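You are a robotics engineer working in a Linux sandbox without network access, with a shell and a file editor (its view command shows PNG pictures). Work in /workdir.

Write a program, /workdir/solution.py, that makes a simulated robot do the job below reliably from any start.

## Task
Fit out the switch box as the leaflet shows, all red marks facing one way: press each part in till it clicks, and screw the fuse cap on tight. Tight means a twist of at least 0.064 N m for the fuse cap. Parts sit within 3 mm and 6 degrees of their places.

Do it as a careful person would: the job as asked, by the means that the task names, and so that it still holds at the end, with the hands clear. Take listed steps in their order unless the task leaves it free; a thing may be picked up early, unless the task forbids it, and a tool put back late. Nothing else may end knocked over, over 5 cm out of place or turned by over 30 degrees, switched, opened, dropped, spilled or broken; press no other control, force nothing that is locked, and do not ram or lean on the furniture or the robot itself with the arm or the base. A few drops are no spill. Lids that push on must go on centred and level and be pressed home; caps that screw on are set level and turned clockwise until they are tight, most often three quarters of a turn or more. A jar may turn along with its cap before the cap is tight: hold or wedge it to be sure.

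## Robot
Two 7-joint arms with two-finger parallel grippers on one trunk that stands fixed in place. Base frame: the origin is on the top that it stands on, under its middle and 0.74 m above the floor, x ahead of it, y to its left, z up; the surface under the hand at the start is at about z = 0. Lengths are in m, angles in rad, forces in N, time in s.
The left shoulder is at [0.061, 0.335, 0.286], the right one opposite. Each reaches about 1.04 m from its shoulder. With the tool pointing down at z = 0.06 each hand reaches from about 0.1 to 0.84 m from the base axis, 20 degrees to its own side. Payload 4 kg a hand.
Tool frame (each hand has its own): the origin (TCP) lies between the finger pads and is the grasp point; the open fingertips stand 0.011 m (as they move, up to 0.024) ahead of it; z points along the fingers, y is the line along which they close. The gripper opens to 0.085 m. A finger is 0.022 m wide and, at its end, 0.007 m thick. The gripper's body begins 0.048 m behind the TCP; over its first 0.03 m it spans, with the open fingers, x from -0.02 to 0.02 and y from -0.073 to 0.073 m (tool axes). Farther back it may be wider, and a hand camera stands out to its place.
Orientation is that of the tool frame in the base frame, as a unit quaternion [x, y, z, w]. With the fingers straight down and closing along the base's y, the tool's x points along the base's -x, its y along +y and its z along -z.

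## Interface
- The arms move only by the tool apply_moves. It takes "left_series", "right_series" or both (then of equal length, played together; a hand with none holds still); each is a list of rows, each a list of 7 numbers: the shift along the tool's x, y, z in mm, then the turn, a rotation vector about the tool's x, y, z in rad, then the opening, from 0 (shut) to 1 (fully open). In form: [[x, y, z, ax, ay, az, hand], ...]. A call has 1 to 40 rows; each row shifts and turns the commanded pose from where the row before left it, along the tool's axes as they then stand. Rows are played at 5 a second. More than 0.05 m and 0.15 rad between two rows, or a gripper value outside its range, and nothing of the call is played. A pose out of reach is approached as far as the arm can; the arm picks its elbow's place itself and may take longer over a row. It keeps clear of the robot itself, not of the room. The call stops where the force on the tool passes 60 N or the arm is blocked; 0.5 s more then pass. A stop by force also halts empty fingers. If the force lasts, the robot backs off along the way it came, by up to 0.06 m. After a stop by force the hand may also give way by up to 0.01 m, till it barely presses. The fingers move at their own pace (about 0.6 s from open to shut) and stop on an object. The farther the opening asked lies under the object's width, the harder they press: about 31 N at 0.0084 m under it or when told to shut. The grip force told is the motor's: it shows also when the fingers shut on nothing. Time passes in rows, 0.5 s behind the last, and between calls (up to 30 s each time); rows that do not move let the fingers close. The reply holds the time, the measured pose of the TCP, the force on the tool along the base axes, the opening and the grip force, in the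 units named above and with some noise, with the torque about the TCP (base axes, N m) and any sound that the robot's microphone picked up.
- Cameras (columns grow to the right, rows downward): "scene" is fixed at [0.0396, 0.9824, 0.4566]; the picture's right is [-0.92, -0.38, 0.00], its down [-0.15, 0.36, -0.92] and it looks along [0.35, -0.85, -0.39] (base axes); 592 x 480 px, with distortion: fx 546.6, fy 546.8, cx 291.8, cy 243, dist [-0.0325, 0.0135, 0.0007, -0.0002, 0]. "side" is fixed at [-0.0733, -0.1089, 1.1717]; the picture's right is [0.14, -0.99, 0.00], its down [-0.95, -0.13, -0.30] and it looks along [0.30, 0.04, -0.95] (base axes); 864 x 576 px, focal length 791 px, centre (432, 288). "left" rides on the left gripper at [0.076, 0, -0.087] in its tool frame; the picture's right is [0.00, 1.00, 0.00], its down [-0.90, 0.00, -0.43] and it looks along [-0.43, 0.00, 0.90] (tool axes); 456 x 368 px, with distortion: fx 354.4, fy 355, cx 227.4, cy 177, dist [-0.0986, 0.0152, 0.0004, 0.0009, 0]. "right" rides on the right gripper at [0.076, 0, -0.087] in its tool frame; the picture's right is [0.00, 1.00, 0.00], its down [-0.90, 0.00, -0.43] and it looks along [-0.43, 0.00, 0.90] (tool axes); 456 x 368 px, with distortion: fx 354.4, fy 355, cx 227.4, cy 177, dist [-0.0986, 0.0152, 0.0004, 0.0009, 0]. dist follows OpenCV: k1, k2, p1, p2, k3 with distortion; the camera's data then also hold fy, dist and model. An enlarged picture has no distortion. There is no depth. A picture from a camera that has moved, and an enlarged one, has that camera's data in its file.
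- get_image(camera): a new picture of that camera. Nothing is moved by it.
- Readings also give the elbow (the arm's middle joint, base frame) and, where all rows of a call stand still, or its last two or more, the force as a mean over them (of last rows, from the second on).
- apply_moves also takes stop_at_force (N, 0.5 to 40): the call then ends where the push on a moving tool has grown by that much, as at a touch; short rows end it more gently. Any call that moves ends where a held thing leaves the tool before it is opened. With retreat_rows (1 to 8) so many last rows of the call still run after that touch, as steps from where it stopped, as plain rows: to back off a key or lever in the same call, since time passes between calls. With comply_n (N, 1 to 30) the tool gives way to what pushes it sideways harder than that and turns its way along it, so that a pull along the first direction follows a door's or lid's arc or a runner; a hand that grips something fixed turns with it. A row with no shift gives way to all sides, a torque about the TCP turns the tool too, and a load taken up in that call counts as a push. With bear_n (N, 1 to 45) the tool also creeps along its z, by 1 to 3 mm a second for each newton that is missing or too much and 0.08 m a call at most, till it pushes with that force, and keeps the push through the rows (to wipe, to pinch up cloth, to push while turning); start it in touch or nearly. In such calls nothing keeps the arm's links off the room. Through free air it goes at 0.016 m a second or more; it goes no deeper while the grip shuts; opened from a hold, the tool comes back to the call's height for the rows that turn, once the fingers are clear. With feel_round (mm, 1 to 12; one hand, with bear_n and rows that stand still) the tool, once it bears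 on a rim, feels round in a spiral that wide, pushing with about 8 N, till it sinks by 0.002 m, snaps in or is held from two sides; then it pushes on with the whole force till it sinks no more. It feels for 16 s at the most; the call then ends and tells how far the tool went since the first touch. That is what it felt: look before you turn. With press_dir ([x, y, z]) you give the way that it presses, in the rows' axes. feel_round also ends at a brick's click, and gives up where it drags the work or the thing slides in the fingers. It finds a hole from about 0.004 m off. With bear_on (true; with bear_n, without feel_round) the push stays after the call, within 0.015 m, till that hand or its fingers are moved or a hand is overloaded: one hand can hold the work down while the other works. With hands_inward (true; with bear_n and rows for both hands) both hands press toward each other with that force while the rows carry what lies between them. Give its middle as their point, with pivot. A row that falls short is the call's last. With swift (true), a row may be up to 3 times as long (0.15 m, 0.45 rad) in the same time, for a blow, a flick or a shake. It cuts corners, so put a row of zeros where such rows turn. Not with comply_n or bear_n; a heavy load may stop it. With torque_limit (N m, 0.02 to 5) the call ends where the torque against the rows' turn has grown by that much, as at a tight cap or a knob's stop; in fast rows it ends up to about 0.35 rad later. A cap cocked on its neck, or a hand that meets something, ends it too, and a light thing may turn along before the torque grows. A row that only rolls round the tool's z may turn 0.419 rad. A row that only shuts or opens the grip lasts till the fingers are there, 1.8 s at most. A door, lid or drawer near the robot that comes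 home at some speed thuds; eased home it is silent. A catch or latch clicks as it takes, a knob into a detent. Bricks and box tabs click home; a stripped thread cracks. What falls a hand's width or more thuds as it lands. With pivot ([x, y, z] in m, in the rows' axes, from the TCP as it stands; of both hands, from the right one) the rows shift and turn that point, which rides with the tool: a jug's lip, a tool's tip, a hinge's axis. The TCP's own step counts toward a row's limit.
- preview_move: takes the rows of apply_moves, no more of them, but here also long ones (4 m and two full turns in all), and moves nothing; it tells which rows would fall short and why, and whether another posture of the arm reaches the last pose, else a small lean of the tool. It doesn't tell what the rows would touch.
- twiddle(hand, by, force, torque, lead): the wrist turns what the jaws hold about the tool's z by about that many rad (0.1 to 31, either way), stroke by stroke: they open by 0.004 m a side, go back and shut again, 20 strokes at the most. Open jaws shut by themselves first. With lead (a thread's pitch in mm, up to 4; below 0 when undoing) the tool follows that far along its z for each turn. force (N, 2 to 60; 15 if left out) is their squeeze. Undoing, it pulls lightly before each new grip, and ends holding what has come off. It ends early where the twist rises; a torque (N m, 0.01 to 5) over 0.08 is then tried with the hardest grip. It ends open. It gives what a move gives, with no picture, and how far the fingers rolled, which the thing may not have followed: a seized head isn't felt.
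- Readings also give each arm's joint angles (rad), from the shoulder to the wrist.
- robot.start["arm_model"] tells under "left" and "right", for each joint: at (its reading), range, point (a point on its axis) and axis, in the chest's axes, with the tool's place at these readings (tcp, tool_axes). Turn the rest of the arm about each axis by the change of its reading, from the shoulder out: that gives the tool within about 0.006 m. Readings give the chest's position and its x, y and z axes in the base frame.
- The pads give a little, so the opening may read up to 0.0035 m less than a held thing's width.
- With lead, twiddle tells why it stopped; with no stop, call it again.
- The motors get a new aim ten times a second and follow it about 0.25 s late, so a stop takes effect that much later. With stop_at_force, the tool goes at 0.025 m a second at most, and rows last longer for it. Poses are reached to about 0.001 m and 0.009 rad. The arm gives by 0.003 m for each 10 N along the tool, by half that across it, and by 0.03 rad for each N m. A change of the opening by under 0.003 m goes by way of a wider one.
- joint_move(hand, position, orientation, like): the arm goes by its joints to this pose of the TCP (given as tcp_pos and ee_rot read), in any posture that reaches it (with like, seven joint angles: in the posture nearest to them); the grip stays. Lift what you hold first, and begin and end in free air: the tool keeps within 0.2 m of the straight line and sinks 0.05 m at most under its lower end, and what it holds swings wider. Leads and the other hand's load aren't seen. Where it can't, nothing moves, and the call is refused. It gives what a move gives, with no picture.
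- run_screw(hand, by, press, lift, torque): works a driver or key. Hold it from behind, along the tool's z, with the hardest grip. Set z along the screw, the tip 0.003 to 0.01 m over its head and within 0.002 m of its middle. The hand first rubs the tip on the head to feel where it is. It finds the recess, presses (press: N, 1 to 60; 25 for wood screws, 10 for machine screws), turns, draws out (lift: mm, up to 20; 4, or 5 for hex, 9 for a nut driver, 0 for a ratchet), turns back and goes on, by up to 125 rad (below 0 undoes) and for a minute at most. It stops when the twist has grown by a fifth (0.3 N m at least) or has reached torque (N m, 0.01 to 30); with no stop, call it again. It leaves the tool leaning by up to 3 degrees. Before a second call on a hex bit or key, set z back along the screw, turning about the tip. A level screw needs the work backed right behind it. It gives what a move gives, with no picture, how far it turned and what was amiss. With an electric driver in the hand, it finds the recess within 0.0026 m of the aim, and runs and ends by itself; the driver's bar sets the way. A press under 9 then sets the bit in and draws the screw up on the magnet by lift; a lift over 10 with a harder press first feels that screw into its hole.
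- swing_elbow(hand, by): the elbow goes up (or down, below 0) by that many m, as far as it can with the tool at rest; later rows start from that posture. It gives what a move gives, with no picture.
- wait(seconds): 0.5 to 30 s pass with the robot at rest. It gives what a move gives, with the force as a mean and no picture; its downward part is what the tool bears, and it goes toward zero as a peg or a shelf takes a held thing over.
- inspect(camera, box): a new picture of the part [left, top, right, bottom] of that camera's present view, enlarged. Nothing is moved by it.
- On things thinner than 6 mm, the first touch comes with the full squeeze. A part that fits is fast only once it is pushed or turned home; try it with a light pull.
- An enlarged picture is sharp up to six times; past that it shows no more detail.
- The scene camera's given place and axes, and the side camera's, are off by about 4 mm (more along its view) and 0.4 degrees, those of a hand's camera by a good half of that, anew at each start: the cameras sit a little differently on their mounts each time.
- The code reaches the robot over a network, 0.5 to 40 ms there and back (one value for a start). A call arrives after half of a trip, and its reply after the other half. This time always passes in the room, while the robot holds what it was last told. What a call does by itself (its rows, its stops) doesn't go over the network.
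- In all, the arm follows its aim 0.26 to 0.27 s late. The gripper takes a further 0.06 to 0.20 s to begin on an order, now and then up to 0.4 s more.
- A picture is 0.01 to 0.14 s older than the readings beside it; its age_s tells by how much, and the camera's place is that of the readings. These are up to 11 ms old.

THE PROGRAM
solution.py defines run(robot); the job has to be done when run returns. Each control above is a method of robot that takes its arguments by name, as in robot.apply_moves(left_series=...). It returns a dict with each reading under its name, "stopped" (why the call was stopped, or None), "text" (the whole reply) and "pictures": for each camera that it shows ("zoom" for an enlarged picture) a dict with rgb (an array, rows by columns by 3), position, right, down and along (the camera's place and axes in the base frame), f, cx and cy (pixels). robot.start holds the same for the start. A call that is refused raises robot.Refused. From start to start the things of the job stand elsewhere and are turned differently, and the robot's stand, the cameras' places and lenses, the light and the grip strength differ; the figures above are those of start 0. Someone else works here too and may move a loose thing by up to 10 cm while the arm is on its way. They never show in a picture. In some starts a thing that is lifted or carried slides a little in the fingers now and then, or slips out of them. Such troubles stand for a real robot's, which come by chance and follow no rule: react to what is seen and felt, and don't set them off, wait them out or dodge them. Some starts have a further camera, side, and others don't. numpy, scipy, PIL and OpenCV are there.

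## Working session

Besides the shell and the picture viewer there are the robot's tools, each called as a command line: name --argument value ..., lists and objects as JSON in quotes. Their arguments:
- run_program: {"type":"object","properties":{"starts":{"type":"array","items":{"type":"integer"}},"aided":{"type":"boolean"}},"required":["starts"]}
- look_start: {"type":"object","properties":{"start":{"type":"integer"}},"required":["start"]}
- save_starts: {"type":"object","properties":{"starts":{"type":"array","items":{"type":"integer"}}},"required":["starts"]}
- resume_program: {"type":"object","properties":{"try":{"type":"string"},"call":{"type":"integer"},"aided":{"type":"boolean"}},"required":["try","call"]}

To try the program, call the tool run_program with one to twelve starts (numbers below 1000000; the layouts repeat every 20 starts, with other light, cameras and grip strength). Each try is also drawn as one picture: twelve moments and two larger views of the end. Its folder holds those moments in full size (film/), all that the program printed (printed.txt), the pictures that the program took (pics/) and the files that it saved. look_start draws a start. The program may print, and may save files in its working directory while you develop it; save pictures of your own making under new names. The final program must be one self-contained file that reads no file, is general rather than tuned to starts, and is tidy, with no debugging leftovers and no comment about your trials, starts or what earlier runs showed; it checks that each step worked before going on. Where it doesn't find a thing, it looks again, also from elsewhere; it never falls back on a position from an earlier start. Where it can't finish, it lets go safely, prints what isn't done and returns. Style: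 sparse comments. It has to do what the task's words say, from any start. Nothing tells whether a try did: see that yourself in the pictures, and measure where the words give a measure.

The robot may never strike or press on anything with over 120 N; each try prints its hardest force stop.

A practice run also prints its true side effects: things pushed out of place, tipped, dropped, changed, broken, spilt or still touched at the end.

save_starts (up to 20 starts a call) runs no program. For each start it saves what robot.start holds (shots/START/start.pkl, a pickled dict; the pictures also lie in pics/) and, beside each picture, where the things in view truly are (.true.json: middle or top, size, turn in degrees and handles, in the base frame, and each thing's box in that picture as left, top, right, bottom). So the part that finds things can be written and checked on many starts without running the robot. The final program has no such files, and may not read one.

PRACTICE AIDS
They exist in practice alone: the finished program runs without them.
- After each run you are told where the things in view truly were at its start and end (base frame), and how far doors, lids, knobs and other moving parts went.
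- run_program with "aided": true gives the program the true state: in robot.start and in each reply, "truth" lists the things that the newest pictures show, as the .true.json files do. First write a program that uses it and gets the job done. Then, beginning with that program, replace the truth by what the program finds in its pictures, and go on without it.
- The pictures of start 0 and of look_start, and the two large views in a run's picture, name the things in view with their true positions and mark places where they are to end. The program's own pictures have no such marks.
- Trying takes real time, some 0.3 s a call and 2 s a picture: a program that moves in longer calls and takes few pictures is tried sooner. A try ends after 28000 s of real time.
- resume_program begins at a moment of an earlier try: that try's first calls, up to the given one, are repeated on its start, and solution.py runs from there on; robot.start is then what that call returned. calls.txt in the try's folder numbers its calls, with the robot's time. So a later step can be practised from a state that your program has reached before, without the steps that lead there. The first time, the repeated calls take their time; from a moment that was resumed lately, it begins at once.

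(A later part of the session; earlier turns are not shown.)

View /workdir/my/m1.png

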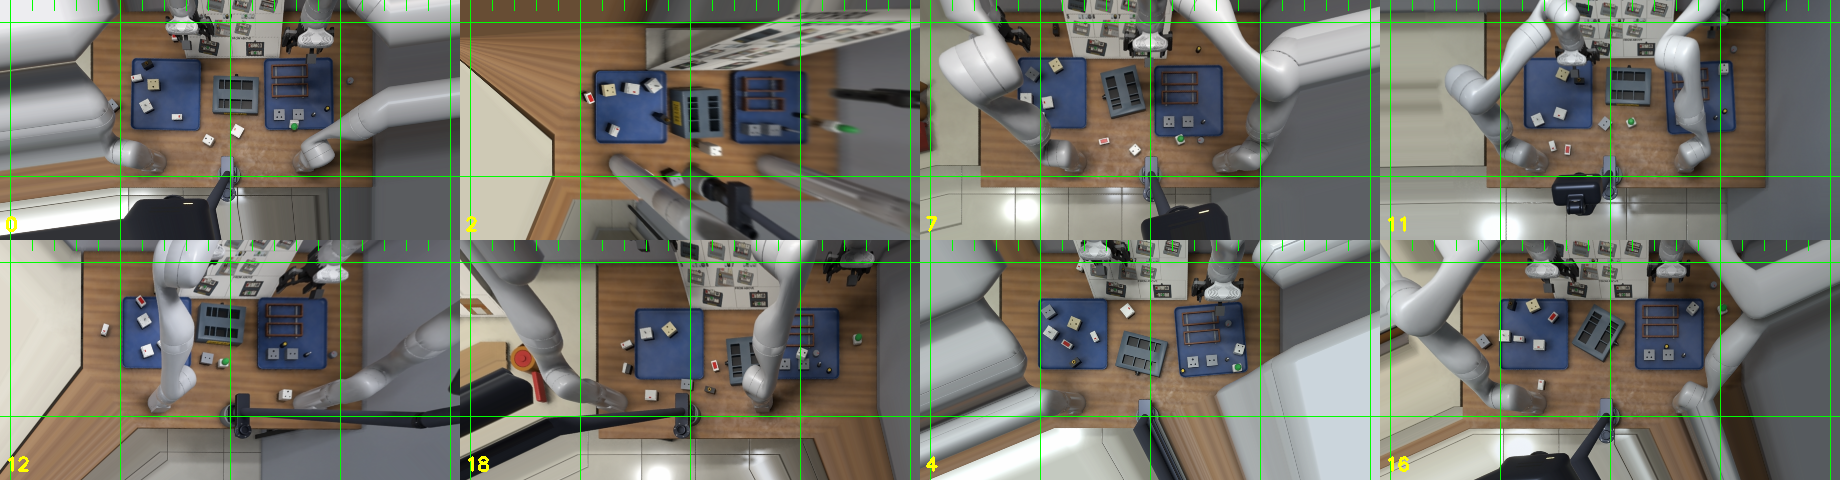

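```bash
cd /workdir && ls . my src runs && cat src/geom.py
```

```text
.:
my
pics
runs
shots
solution.py
src
start0

my:
dev.py
exp1.py
exp2.py
exp3.py
exp4.py
explib.py
explib2.py
m1.png
m2.png
maps.py
mk.sh
mont.py
t1.py
t2.py
t3.py
t4.py
t5.py
truth.py

runs:
002_start0
003_start0
004_start18
005_start4
006_start4
007_start0
008_start0

src:
geom.py
kin.py
parts.py
import cv2
import numpy as np
from scipy.spatial import ConvexHull
from scipy.spatial.transform import Rotation as Rot

MM = 0.001
X, Y, Z = np.eye(3)


def unit(v):
    return v / (np.linalg.norm(v, axis=-1, keepdims=True) + 1e-12)


def rot(axis, angle):
    return Rot.from_rotvec(np.multiply.outer(angle, axis)).as_matrix()


def rotvec(R):
    return Rot.from_matrix(R).as_rotvec()


def pose(R=None, p=(0, 0, 0)):
    T = np.eye(4)
    T[:3, 3] = p
    if R is not None:
        T[:3, :3] = R
    return T


def inv(T):
    return np.linalg.inv(T)


def apply(T, P):
    return P @ T[:3, :3].T + T[:3, 3]


def shifted(T, d):
    return pose(T[:3, :3], T[:3, 3] + d)


def ring(r, n=24):
    a = np.arange(n) * 2 * np.pi / n
    return r * np.c_[np.cos(a), np.sin(a)]


def rect(w, l):
    return np.array([[w, l], [-w, l], [-w, -l], [w, -l]]) / 2


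def level(outline, z, at=(0, 0)):
    return np.c_[outline + at, np.full(len(outline), z)]


def block(w, l, z0, z1, at=(0, 0), r=0):
    if not r:
        return np.r_[level(rect(w, l), z0, at), level(rect(w, l), z1, at)]
    ball = np.concatenate([level(ring(r * np.cos(a), 12), r * np.sin(a)) for a in np.radians(np.arange(-90, 91, 30))])
    return (block(w - 2 * r, l - 2 * r, z0 + r, z1 - r, at)[:, None] + ball).reshape(-1, 3)


def lathe(*profile, at=(0, 0), n=24):
    return np.concatenate([level(ring(r, n), z, at) for r, z in profile])


def along(a, b, step):
    n = max(1, round(np.linalg.norm(b - a) / step))
    return a + np.outer((np.arange(n) + 0.5) / n, b - a)


class Shape:
    """Convex solids and flat marks, given in mm as (points, paint), sampled along edges and faces."""

    def __init__(self, solids, marks=(), step=1.0):
        edges, faces, planes = [], [], []
        rng = np.random.default_rng(0)
        for points, paint in solids:
            hull = ConvexHull(points)
            normal = hull.equations[:, :3]
            planes.append(np.unique(hull.equations.round(6), axis=0) * [1, 1, 1, MM])
            for i, corners in enumerate(hull.simplices):
                for k, j in enumerate(hull.neighbors[i]):
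                    bend = normal[i] @ normal[j]
                    if j > i and bend < 0.9999:
                        a, b = points[np.delete(corners, k)]
                        edges += [[*p, *unit(b - a), *normal[i], *normal[j], bend < 0.6, np.linalg.norm(b - a) / len(s), 0]
                                  for s in [along(a, b, step)] for p in s]
            tri = points[hull.simplices]
            area = np.linalg.norm(np.cross(tri[:, 1] - tri[:, 0], tri[:, 2] - tri[:, 0]), axis=1) / 2
            n = int(area.sum() / (3 * step) ** 2) + 1
            pick = np.searchsorted(np.cumsum(area), (np.arange(n) + 0.5) / n * area.sum())
            spots = np.einsum('nk,nkd->nd', rng.dirichlet([1, 1, 1], n), tri[pick])
            faces += [(p, normal[i], area.sum() / n, paint) for p, i in zip(spots, pick)]
        for outline, paint in marks:
            ahead, middle = np.roll(outline, -1, axis=0), outline.mean(0)
            up = np.cross(outline - middle, ahead - middle).sum(0) / 2
            area, up = np.linalg.norm(up), unit(up)
            for a, b in zip(outline, ahead):
                edges += [[*p, *unit(b - a), *up, *up, 1, np.linalg.norm(b - a) / len(s), 1]
                          for s in [along(a, b, step)] for p in s]
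            faces = [f for f in faces if abs((f[0] - middle) @ up) > 0.4
                     or (np.cross(ahead - outline, f[0] - outline) @ up < 0).any()]
            spots = np.concatenate([middle + k * (outline[::len(outline) // 4] - middle) for k in (0.3, 0.65)])
            faces += [(p + 0.3 * up, up, area / len(spots), paint) for p in spots]
        edges = np.array(edges)
        self.point, self.tangent, self.side = edges[:, :3] * MM, edges[:, 3:6], edges[:, 6:12].reshape(-1, 2, 3)
        self.crease, self.length, self.mark = edges[:, 12] > 0, edges[:, 13], edges[:, 14] > 0
        self.spot, self.normal, self.area, self.paint = (np.array(v) for v in zip(*faces))
        self.spot = self.spot * MM
        self.planes, self.first = np.concatenate(planes), np.cumsum([0] + [len(p) for p in planes[:-1]])
        corners = np.concatenate([s[0] for s in solids]) * MM
        self.corners = corners[ConvexHull(corners).vertices]
        self.middle = (corners.min(0) + corners.max(0)) / 2
        self.radius = np.linalg.norm(self.corners - self.middle, axis=1).max()

    def hides(self, P, eye, margin=-0.15 * MM):
        d = P @ self.planes[:, :3].T + self.planes[:, 3] - margin
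        rate = self.planes[:, :3] @ eye + self.planes[:, 3] - margin - d
        t = -d / np.where(np.abs(rate) < 1e-9, 1e-9, rate)
        enter = np.maximum.reduceat(np.where(rate <= -1e-9, t, 0), self.first, axis=1)
        leave = np.minimum.reduceat(np.where(rate <= -1e-9, 1, t), self.first, axis=1)
        return (np.maximum(enter, 0) < np.minimum(leave, 1)).any(1)

    def distance(self, P):
        return np.maximum.reduceat(P @ self.planes[:, :3].T + self.planes[:, 3], self.first, axis=1).min(1)

    def edges_seen(self, eye):
        facing = np.einsum('nkd,nd->nk', self.side, unit(eye - self.point))
        front = (facing > 0).sum(1)
        i = np.flatnonzero((front == 1) | (front == 2) & self.crease & (facing.min(1) > 0.08))
        return i[~self.hides(self.point[i], eye)]

    def spots_seen(self, eye):
        facing = np.einsum('nd,nd->n', self.normal, unit(eye - self.spot))
        i = np.flatnonzero(facing > 0.15)
        i = i[~self.hides(self.spot[i], eye)]
        return i, self.area[i] * facing[i]


class View:
    """One undistorted picture with the pose of its camera."""

    def __init__(self, picture, mount=np.eye(4)):
        axes = Rot.from_matrix(np.c_[picture['right'], picture['down'], picture['along']]).as_matrix()
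        self.given = pose(axes, picture['position'])
        self.T = self.given @ mount
        self.f, self.centre = picture['f'], np.array([picture['cx'], picture['cy']]) - 0.5
        self.rgb = cv2.GaussianBlur(picture['rgb'].astype(np.float32), (0, 0), 0.8)
        self.size = np.array(self.rgb.shape[1::-1])
        self.blockers = []

    @property
    def eye(self):
        return self.T[:3, 3]

    def project(self, P):
        c = (P - self.eye) @ self.T[:3, :3]
        return c[..., :2] / np.maximum(c[..., 2:], 1e-3) * self.f + self.centre

    def ground(self, uv, z):
        d = np.concatenate([(uv - self.centre) / self.f, np.ones_like(uv[..., :1])], -1) @ self.T[:3, :3].T
        return self.eye + d * (z - self.eye[2]) / np.minimum(d[..., 2:], -1e-3)

    def scale(self, p):
        return self.f / ((p - self.eye) @ self.T[:3, 2])

    def shows(self, P, border=3):
        uv = self.project(P)
        ok = ((uv > border) & (uv < self.size - 1 - border)).all(1)
        for shape, T, margin in self.blockers:
            back = inv(T)
            ok[ok] = ~shape.hides(apply(back, P[ok]), apply(back, self.eye), margin)
        return ok

    def outline(self, shape, T):
        """Indices, places, pixels and pixel normals of the shape's visible edge samples."""
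        i = shape.edges_seen(apply(inv(T), self.eye))
        i = i[self.shows(apply(T, shape.point[i]))]
        P = apply(T, shape.point[i])
        uv = self.project(P)
        t = self.project(P + 1e-4 * shape.tangent[i] @ T[:3, :3].T) - uv
        seen = np.linalg.norm(t, axis=1) / (1e-4 * self.scale(P)) * shape.length[i]
        return i, P, uv, unit(t[:, ::-1] * [1, -1]), seen


def sample(image, uv):
    uv = uv.astype(np.float32)
    return cv2.remap(image, uv[..., 0], uv[..., 1], cv2.INTER_LINEAR, borderMode=cv2.BORDER_REPLICATE)


def find_edges(view, uv, normal, reach):
    """Offset in pixels to the likeliest edge along each normal, and its contrast."""
    n = int(reach) + 3
    steps = np.arange(-n - 1, n + 2)
    line = uv[:, None] + steps[:, None] * normal[:, None]
    aside = 1.2 * normal[:, None, ::-1] * [1, -1]
    profile = (sample(view.rgb, line) + sample(view.rgb, line + aside) + sample(view.rgb, line - aside)) / 3
    slope = np.linalg.norm(profile[:, 2:] - profile[:, :-2], axis=2)
    contrast = slope / (np.linalg.norm(profile[:, 1:-1], axis=2) + 40)
    a, b, c = slope[:, :-2], slope[:, 1:-1], slope[:, 2:]
    worth = np.where((b >= a) & (b > c), np.sqrt(np.minimum(contrast[:, 1:-1], 0.25)), 0)
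    k = np.argmax(worth * np.exp(-(steps[2:-2] / reach) ** 2), axis=1)
    rows = np.arange(len(uv))
    a, b, c = a[rows, k], b[rows, k], c[rows, k]
    return steps[2:-2][k] + (a - c) / np.minimum(2 * (a - 2 * b + c), -1e-6), worth[rows, k] ** 2


def edge_terms(view, shape, T, reach):
    """Edge misses in m, their weights, and their slopes by a shift and a turn of the shape about its middle."""
    i, P, uv, normal, seen = view.outline(shape, T)
    if not len(i):
        return i, P, np.zeros((0, 3)), np.zeros(0), np.zeros(0), seen
    scale = view.scale(P)
    miss, contrast = find_edges(view, uv, normal, max(reach * scale.mean(), 1.5))
    pull = np.c_[normal, -np.einsum('nd,nd->n', normal, uv - view.centre) / view.f] @ view.T[:3, :3].T
    return i, P, pull, miss / scale, np.clip((contrast - 0.012) / 0.04, 0, 1), seen


def nudge(T, d, about):
    R = Rot.from_rotvec(d[3:]).as_matrix()
    return pose(R, about + d[:3] - R @ about) @ T


def refine(shape, views, T, slack, reaches=(3, 2, 1.2, 0.7, 0.5), axes=np.eye(3)):
    """Fits the pose to the pictures' edges; slack is the leeway for shifts and turns along the given axes."""
    start, frame = T, np.kron(np.eye(2), axes)
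    prior = frame @ np.diag(1 / np.square(slack)) @ frame.T
    for reach in np.array(reaches) * MM:
        middle = apply(T, shape.middle)
        _, P, pull, miss, sure, seen = (np.concatenate(v) for v in zip(*(edge_terms(v, shape, T, reach) for v in views)))
        J = np.c_[pull, np.cross(P - middle, pull)]
        off = np.r_[middle - apply(start, shape.middle), rotvec(T[:3, :3] @ start[:3, :3].T)]
        d = np.zeros(6)
        for width in (1, 0.5, 0.35):
            w = sure * seen / (1 + ((miss - J @ d) / (width * reach)) ** 2) ** 2 / (1.5 * reach) ** 2
            d = np.linalg.solve(J.T * w @ J + prior, J.T * w @ miss - prior @ off)
        T = nudge(T, d, middle)
    return T


def support(shape, views, T, within=0.6 * MM):
    """Share of the visible outline that lies on edges in the pictures, and the visible length in mm."""
    found = total = 0
    for view in views:
        i, P, _, miss, sure, seen = edge_terms(view, shape, T, within)
        if len(i):
            found += (sure * seen)[np.abs(miss) < max(within, 1 / view.scale(P).mean())].sum()
            total += seen.sum()
    return found / max(total, 1), total


def calibrate(shape, views, T, slack):
    """Fits the camera's place on its mount together with the pose of one thing seen from several sides."""
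    mount, prior = np.eye(4), np.diag(1 / np.square([*slack, 0.004, 0.004, 0.004, 0.007, 0.007, 0.007]))
    off = np.zeros(12)
    for reach in np.array([5, 4, 3, 2, 1.5, 1, 0.7, 0.7]) * MM:
        middle, rows = apply(T, shape.middle), []
        for view in views:
            view.T = view.given @ mount
            _, P, pull, miss, sure, seen = edge_terms(view, shape, T, reach)
            R = view.T[:3, :3]
            rows.append((np.c_[pull, np.cross(P - middle, pull), -pull @ R, -np.cross(P - view.eye, pull) @ R], miss, sure * seen))
        J, miss, sure = (np.concatenate(v) for v in zip(*rows))
        d = np.zeros(12)
        for width in (1, 0.5, 0.35):
            w = sure / (1 + ((miss - J @ d) / (width * reach)) ** 2) ** 2 / (1.5 * reach) ** 2
            d = np.linalg.solve(J.T * w @ J + prior, J.T * w @ miss - prior @ off)
        off += d
        T, mount = nudge(T, d[:6], middle), mount @ nudge(np.eye(4), d[6:], np.zeros(3))
    for view in views:
        view.T = view.given @ mount
    return T, mount
```

```bash
cd /workdir && cat src/kin.py src/parts.py my/explib2.py my/exp4.py my/mk.sh my/dev.py my/truth.py
```

```text
from geom import *


class Chain:
    """Kinematics of one arm, for many postures at once."""

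    def __init__(self, model, chest):
        self.range = np.array(model['range'])
        self.axis, self.point = np.array(model['axis'], float), np.array(model['point']) + chest
        self.axis /= np.linalg.norm(self.axis, axis=1)[:, None]
        self.tool = pose(Rot.from_matrix(np.array(model['tool_axes']).T).as_matrix(), np.array(model['tcp']) + chest)
        links = self.links(-np.array([model['at']]))[0]
        self.point = np.einsum('jab,jb->ja', links[:, :3, :3], self.point) + links[:, :3, 3]
        self.axis = np.einsum('jab,jb->ja', links[:, :3, :3], self.axis)
        self.tool = links[6] @ self.tool
        self.sign = np.sign(self.axis[:, 1] + self.axis[:, 2])
        self.shoulder = np.r_[self.point[0, :2], self.point[1, 2]]
        self.upper, self.fore, self.hand = np.diff([*self.point[[1, 3, 5], 2], self.tool[2, 3]])

    def links(self, q):
        out, T = np.empty((len(q), 7, 4, 4)), np.eye(4)
        for j in range(7):
            E = np.tile(np.eye(4), (len(q), 1, 1))
            E[:, :3, :3] = rot(self.axis[j], q[:, j])
            E[:, :3, 3] = self.point[j] - E[:, :3, :3] @ self.point[j]
            out[:, j] = T = T @ E
        return out

    def solve(self, T):
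        """Elbow-up postures for tool poses T, and which of them are valid."""
        Y, Z = np.eye(3)[1:]
        w = T[:, :3, 3] - self.hand * T[:, :3, 2] - self.shoulder
        d = np.linalg.norm(w, axis=1)
        a, b = self.upper, self.fore
        q = np.zeros((len(T), 7))
        q[:, 0] = np.arctan2(w[:, 1], w[:, 0])
        q[:, 3] = np.arccos(np.clip((d * d - a * a - b * b) / (2 * a * b), -0.9, 0.99))
        q[:, 1] = np.arccos(w[:, 2] / d) - np.arctan2(b * np.sin(q[:, 3]), a + b * np.cos(q[:, 3]))
        W = (rot(Z, q[:, 0]) @ rot(Y, q[:, 1] + q[:, 3])).transpose(0, 2, 1) @ T[:, :3, :3] @ self.tool[:3, :3].T
        q[:, 4] = np.arctan(W[:, 1, 2] / (W[:, 0, 2] + 1e-12))
        W = rot(Z, -q[:, 4]) @ W
        q[:, 5] = np.arctan2(W[:, 0, 2], W[:, 2, 2])
        q[:, 6] = np.arctan2(W[:, 1, 0], W[:, 1, 1])
        q *= self.sign
        for _ in range(5):
            L = self.links(q)
            now = L[:, 6] @ self.tool
            err = np.c_[T[:, :3, 3] - now[:, :3, 3],
                        0.3 * Rot.from_matrix(T[:, :3, :3] @ now[:, :3, :3].transpose(0, 2, 1)).as_rotvec()]
            ax = np.einsum('njab,jb->nja', L[:, :, :3, :3], self.axis)
            pt = np.einsum('njab,jb->nja', L[:, :, :3, :3], self.point) + L[:, :, :3, 3]
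            J = np.concatenate([np.cross(ax, now[:, None, :3, 3] - pt), 0.3 * ax], 2)
            q += (J @ np.linalg.solve(J.transpose(0, 2, 1) @ J + 1e-5 * np.eye(6), err[..., None]))[..., 0]
        q[:, 6] = (q[:, 6] + np.pi) % (2 * np.pi) - np.pi
        ok = (np.linalg.norm(err, axis=1) < 1e-3) & (q > self.range[:, 0] + 0.04).all(1) & (q < self.range[:, 1] - 0.04).all(1)
        return q, ok
from geom import *

SLOT_X, SLOT_Y = (-62.5, -37.5, 0, 50), (42.5, -42.5)
THREE_PINS, TWO_PINS = ((3.9, (0, 11.1)), (2.9, (9.55, -11.1)), (2.9, (-9.55, -11.1))), ((2.9, (9.55, 0)), (2.9, (-9.55, 0)))


def module(width, paint):
    return [(block(width, 45, 18.2, 30), paint), (block(width - 4.4, 40, 0, 18.2), 'black')]


def holes(pattern, z):
    return [(level(ring(r, 16), z, at), 'hole') for r, at in pattern]


def pins(pattern, z):
    return [(lathe((r - 0.4, 0), (r - 0.4, z), at=at, n=12), 'pin') for r, at in pattern]


def switch(width):
    rocker, mark = block(width - 5, 36, 30, 31), level(rect(10, 6), 0, (0, 12))
    rocker[4:, 2], mark[:, 2] = 32.6 + 0.075 * rocker[4:, 1], 32.7 + 0.075 * mark[:, 1]
    return Shape(module(width, 'white') + [(rocker, 'white')], [(mark, 'red')])


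def dial():
    dots = [(1, (-17 * np.sin(a), -17 * np.cos(a))) for a in np.radians([-120, -60, 0, 60, 120])]
    return Shape(module(49.2, 'white') + [(lathe((3, 30), (3, 41)), 'steel')],
                 holes(dots, 30) + [(level(ring(1.8, 12), 30, (0, 20)), 'red')])


SHAPES = {
    'box': Shape([(block(199, 159, 0, 42), 'slate'), (block(14, 15, 14, 28, (0, 87)), 'black')],
                 [(level(rect(46.3 if x >= 0 else 21.3, 41), 42, (x, y)), 'black') for x in SLOT_X for y in SLOT_Y], 2.5),
    'pilot lamp': Shape(module(24.2, 'white') + [(block(15.7, 29.8, 30, 33), 'red')]),
    'narrow switch': switch(24.2),
    'wide switch': switch(49.2),
    'three-pin socket': Shape(module(49.3, 'cream'), holes(THREE_PINS, 30)),
    'two-pin socket': Shape(module(49.3, 'grey'), holes(TWO_PINS, 30)),
    'fan regulator': dial(),
    'fuse holder': Shape(module(24.0, 'black') + [(lathe((6.7, 30), (6.7, 36)), 'brass')], holes([(4.4, (0, 0))], 36)),
    'frame': Shape([(block(163, 5.7, 0, 10, (0, y)), 'brown') for y in (-26.7, 26.7)]
                   + [(block(5.7, 54, 0, 9.8, (x, 0)), 'brown') for x in (-78.65, 78.65)], step=2),
    'fuse': Shape([(lathe((3.05, 0), (3.05, 31.7), n=16), 'steel')]),
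    'knob': Shape([(lathe((14.9, 0), (14.9, 15.3), (13.7, 16.5), n=32), 'grey')], [(level(rect(3.2, 11), 16.9, (0, 7)), 'red')]),
    'fuse cap': Shape([(lathe((11, 0), (11, 18.5), (9, 20), n=32), 'black')], [(level(ring(6.1, 16), 20), 'yellow')]),
    'adaptor': Shape([(block(39.8, 41.8, 16.5, 48, r=2.6), 'white')] + pins(THREE_PINS, 16.5), holes(THREE_PINS, 48)),
    'night lamp': Shape([(block(40, 33.8, 16, 36, r=2.6), 'white'), (lathe((14, 36), (15.2, 47), (12.6, 55.6), (6.6, 61)), 'green')]
                        + pins(TWO_PINS, 16)),
    'fuse stand': Shape([(lathe((9.1, 0), (9.1, 12.2)), 'black')]),
}
import pickle,time
np.set_printoptions(precision=2,suppress=True,linewidth=170)
DOWN=np.diag([-1.,1,-1])
def tip(g): return np.sqrt(0.05715**2-(g/2-0.0049)**2)-0.0325
class Arm:
    def __init__(s,robot,h):
        s.robot,s.h,s.r=robot,h,robot.start
        s.chain=Chain(pickle.load(open('/workdir/shots/0/start.pkl','rb'))['arm_model'][h] if 'arm_model' not in robot.start else robot.start['arm_model'][h],np.array([0,0,0.2859]))
        s.cmd=s.T; s.gap=s.r[h+'_finger_gap']; s.mount=np.eye(4)
        p=pickle.load(open('/workdir/shots/0/start.pkl','rb')) if h not in robot.start['pictures'] else robot.start
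        s.cam=inv(pose(Rot.from_quat(p[h+'_ee_rot']).as_matrix(),p[h+'_tcp_pos']))@View(p['pictures'][h]).given
    @property
    def T(s): return pose(Rot.from_quat(s.r[s.h+'_ee_rot']).as_matrix(),s.r[s.h+'_tcp_pos'])
    @property
    def q(s): return np.array(s.r[s.h+'_joint angles'])
    def rows(s,rows,**k):
        s.r=s.robot.apply_moves(**{s.h+'_series':[[float(v) for v in r]+[float(np.clip(s.gap/0.085,0,1))] for r in rows]},**k)
        for r in rows: s.cmd=s.cmd@pose(Rot.from_rotvec(r[3:]).as_matrix(),np.array(r[:3])*MM)
        if s.r['stopped'] or 'bear_n' in k: s.cmd=s.T
        return s.r
    def line(s,T,step=0.04,**k):
        D=inv(s.cmd)@T; rv=rotvec(D[:3,:3]); n=int(max(np.linalg.norm(D[:3,3])/step,np.linalg.norm(rv)/0.14))+1
        return s.rows([[*(Rot.from_rotvec(-rv*i/n).apply(D[:3,3])/n/MM),*(rv/n)] for i in range(n)],**k)
    def grip(s,g): s.gap=g; return s.rows([[0]*6])
    def go(s,T):
        q,ok=s.chain.solve(T[None]); assert ok[0],T
        d=(q[0,6]-s.q[6])*s.chain.sign[6]
        if abs(d)>0.8:
            n=int(abs(d)/0.4)+1; s.rows([[0,0,0,0,0,d/n]]*n)
        s.r=s.robot.joint_move(hand=s.h,position=T[:3,3].tolist(),orientation=Rot.from_matrix(T[:3,:3]).as_quat().tolist(),like=q[0].tolist()); s.cmd=T
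    def look(s,P,pad=0.008):
        c=apply(inv(s.T@s.cam@s.mount),P); x=c[:,:2]/c[:,2:]; x*=1-0.0986*(x**2).sum(1,keepdims=True)
        uv=x*354.4+[227.4,177]; w=pad/c[:,2].mean()*354
        b=np.clip(np.r_[uv.min(0)-w,uv.max(0)+w],0,[456,368,456,368])
        return View(s.robot.inspect(camera=s.h,box=[int(round(v)) for v in b])['pictures']['zoom'],s.mount)
    def aim(s,p,R,dist): return pose(R,np.array(p)-R@(s.cam[:3,3]+s.cam[:3,2]*dist))
    def say(s,tag):
        t=s.r['text'].split('\n'); keep=[l for l in t if not l.startswith(('left_','right_','chest','t:')) and 'joints allow' not in l]
        print(tag,'t',s.r['t'],'p',s.T[:3,3]*1000,'F',s.r[s.h+'_contact_force'],'Tq',s.r[s.h+'_ft_torque'],'gap',s.r[s.h+'_finger_gap'],s.r[s.h+'_grasp_force'],'|',' / '.join(keep))
def tp(robot,name,k=0):
    t=[t for t in robot.start['truth'] if t['name'].startswith(name)][k]
    return pose(rot(Z,np.radians(t['yaw'])),[*t['centre'][:2],t['foot_top_z'][0]])
def show(T): return (T[:3,3]*1000).round(2), np.degrees([np.arctan2(T[1,0],T[0,0]),T[0,2],T[1,2]]).round(2)
FLAT=[.01,.01,3e-4,1e-4,1e-4,.1]
def calib(A,B,yaws):
    V=[]
    for y in yaws:
        A.go(A.aim(apply(B,[0,0,0.04]*np.ones(3)),rot(Z,y)@DOWN,0.30)); V.append(A.look(apply(B,SHAPES['box'].corners),0.0))
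    B,A.mount=calibrate(SHAPES['box'],V,B,[.01,.01,3e-4,1e-4,1e-4,.1])
    print('mount',A.mount[:3,3]*1000,np.degrees(rotvec(A.mount[:3,:3])),show(B),[show(refine(SHAPES['box'],[v],B,FLAT))[0] for v in V])
    return B
def feasible(A,Ts): return A.chain.solve(np.array(Ts))[1].all()
def fit_module(robot,A,B,name,tname,k,slot,err=(0,0),mode=0):
    S=SHAPES[name]; P=tp(robot,tname,k); goal=B@pose(None,[slot[0]*MM,slot[1]*MM,0.024])
    up=pose(None,[0,0,-0.07])
    for a in (0,np.pi):
        G=pose(rot(Z,a)@DOWN,[0,0,0.0205+tip(0.045)])
        if feasible(A,[P@G,goal@G,P@G@up,goal@G@up]): break
    else: print('cannot',name); return
    A.gap=0.065; A.go(P@G@up); 
    v=A.look(apply(P,S.corners)); P=refine(S,[v],P,[.01,.01,.003,.01,.01,.1]); print(name,show(P),support(S,[v],P))
    A.line(P@G@pose(None,[0,0,-0.015])); A.line(P@G,stop_at_force=5); A.grip(0); A.say('grip')
    A.line(shifted(P@G,[0,0,0.1])); A.say('lifted')
    A.go(shifted(goal@G,[0,0,0.06])); A.line(shifted(goal@G,[0,0,0.03]))
    H=A.T@inv(G); v=A.look(apply(H,S.corners)); H=refine(S,[v],H,[.003,.003,.003,.05,.05,.05]); G2=inv(H)@v.given@inv(A.cam)
    print('in hand',show(G@inv(G2)),support(S,[v],H))
    goal=shifted(goal,[*err,0])
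    A.line(shifted(goal@G2,[0,0,0.022])); A.say('over'); print('goal z',(goal@G2)[2,3])
    if mode==0:
        for i in range(13):
            A.line(shifted(A.cmd,[0,0,-0.002 if i else -0.004])); A.say('step')
            if A.r[A.h+'_contact_force'][2]>30: break
    else:
        A.line(shifted(goal@G2,[0,0,-0.002]),stop_at_force=4); A.say('touch')
        if mode==1: A.rows([[0]*6]*3,bear_n=20,feel_round=3); A.say('feel')
        if mode==2: A.rows([[0]*6]*10,bear_n=20); A.say('bear')
    A.grip(0.06); A.say('open'); A.line(shifted(A.cmd,[0,0,0.07]))
    v=A.look(apply(goal,S.corners),0.02); H=refine(S,[v],goal,[.003,.003,.003,.05,.05,.05]); print('seated',show(inv(B)@H),support(S,[v],H))
def run(robot):
    A=Arm(robot,'left'); R=Arm(robot,'right')
    R.go(pose(rot(Z,0.5)@DOWN,[0.32,-0.4,0.35]))
    B=calib(A,tp(robot,'switch box')@pose(None,[0,-0.008,0]),(0,1.9,-2.2))
    pics=[]
    for yaw,gaps in ((1.95,(0.085,0.055,0.0)),(0.38,(0.0,))):
        A.go(pose(rot(Z,yaw)@DOWN,[0.33,0.3,0.2]))
        for g in gaps:
            A.grip(g); sc=View(robot.start['pictures']['scene'])
            for c,w in (([0,0,-0.03],50),([0,0,-0.16],110)):
                if w>50 and g: continue
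                u=sc.project(apply(A.T,np.array(c,float))); pics.append((A.T,g,robot.inspect(camera='scene',box=[int(max(0,v)) for v in (*(u-w),*(u+w))])['pictures']['zoom']))
    pickle.dump(pics,open('grip.pkl','wb'))
    for g in (0,0.045):
        A.grip(g); A.go(pose(DOWN,[0.24,0.1,0.08])); A.line(pose(DOWN,[0.24,0.1,0.035])); A.line(pose(DOWN,[0.24,0.1,0.01]),step=0.002,stop_at_force=2); A.say('table'); A.line(pose(DOWN,[0.24,0.1,0.15]))
    fit_module(robot,A,B,'three-pin socket','three-pin socket',0,(0,42.5))
    fit_module(robot,A,B,'narrow switch','narrow',0,(-37.5,42.5),(0.002,0.001),1)
    fit_module(robot,A,B,'fan regulator','fan',0,(50,42.5),(0.0,0.0),2)
cd /workdir; cat "$@" | grep -v '^from \(geom\|kin\|parts\) import' > solution.py
import sys,json,glob,pickle; sys.path[:0]=['/workdir/src','/workdir/my']
from geom import *
from truth import truth
from mont import mont
np.set_printoptions(precision=3,suppress=True,linewidth=170)
def loadpic(f):
    d=json.load(open(f[:-4]+'.json')); d={k:(np.array(v) if isinstance(v,list) else v) for k,v in d.items()}
    d['rgb']=cv2.imread(f)[:,:,::-1].copy(); return d
def draw(view,items,k=1):
    im=cv2.resize(np.clip(view.rgb,0,255).astype(np.uint8)[:,:,::-1],None,fx=k,fy=k)
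    for shape,T in items:
        i,P,uv,n,seen=view.outline(shape,T)
        for p in uv: cv2.circle(im,tuple((((p+0.5)*k-0.5)*16).astype(int)),10,(255,0,255),-1,cv2.LINE_AA,4)
    return im
def ortho(view,T,z,w,l,res=8,grid=10):
    xs=(np.arange(w*res)+0.5)/res-w/2; ys=l/2-(np.arange(l*res)+0.5)/res
    P=np.stack([*np.meshgrid(xs,ys),np.full((len(ys),len(xs)),z)],-1)*MM
    im=np.clip(sample(view.rgb,view.project(apply(T,P))),0,255).astype(np.uint8)[:,:,::-1].copy()
    if grid:
      for x in np.arange(-200,201,grid):
        for y in np.arange(-200,201,grid): cv2.circle(im,(int((x+w/2)*res),int((l/2-y)*res)),2 if x==0 or y==0 else 1,(0,255,0),-1)
    return im
def yawof(T): return np.degrees(np.arctan2(T[1,0],T[0,0]))
def tiltof(T): return np.degrees(np.arccos(np.clip(T[2,2],-1,1)))
def ptruth(t): return pose(rot(Z,np.radians(t['yaw'])),[*t['centre'][:2],t['foot_top_z'][0]])
import json,pickle
def truth(s):
    d=pickle.load(open(f'/workdir/shots/{s}/start.pkl','rb'))
    T={}
    for c in d['pictures']:
        for t in json.load(open(f'/workdir/shots/{s}/pics/000_{c}.true.json'))['things']:
            T[(t['name'],tuple(t['centre']))]=t
    return [T[k] for k in sorted(T)]
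```

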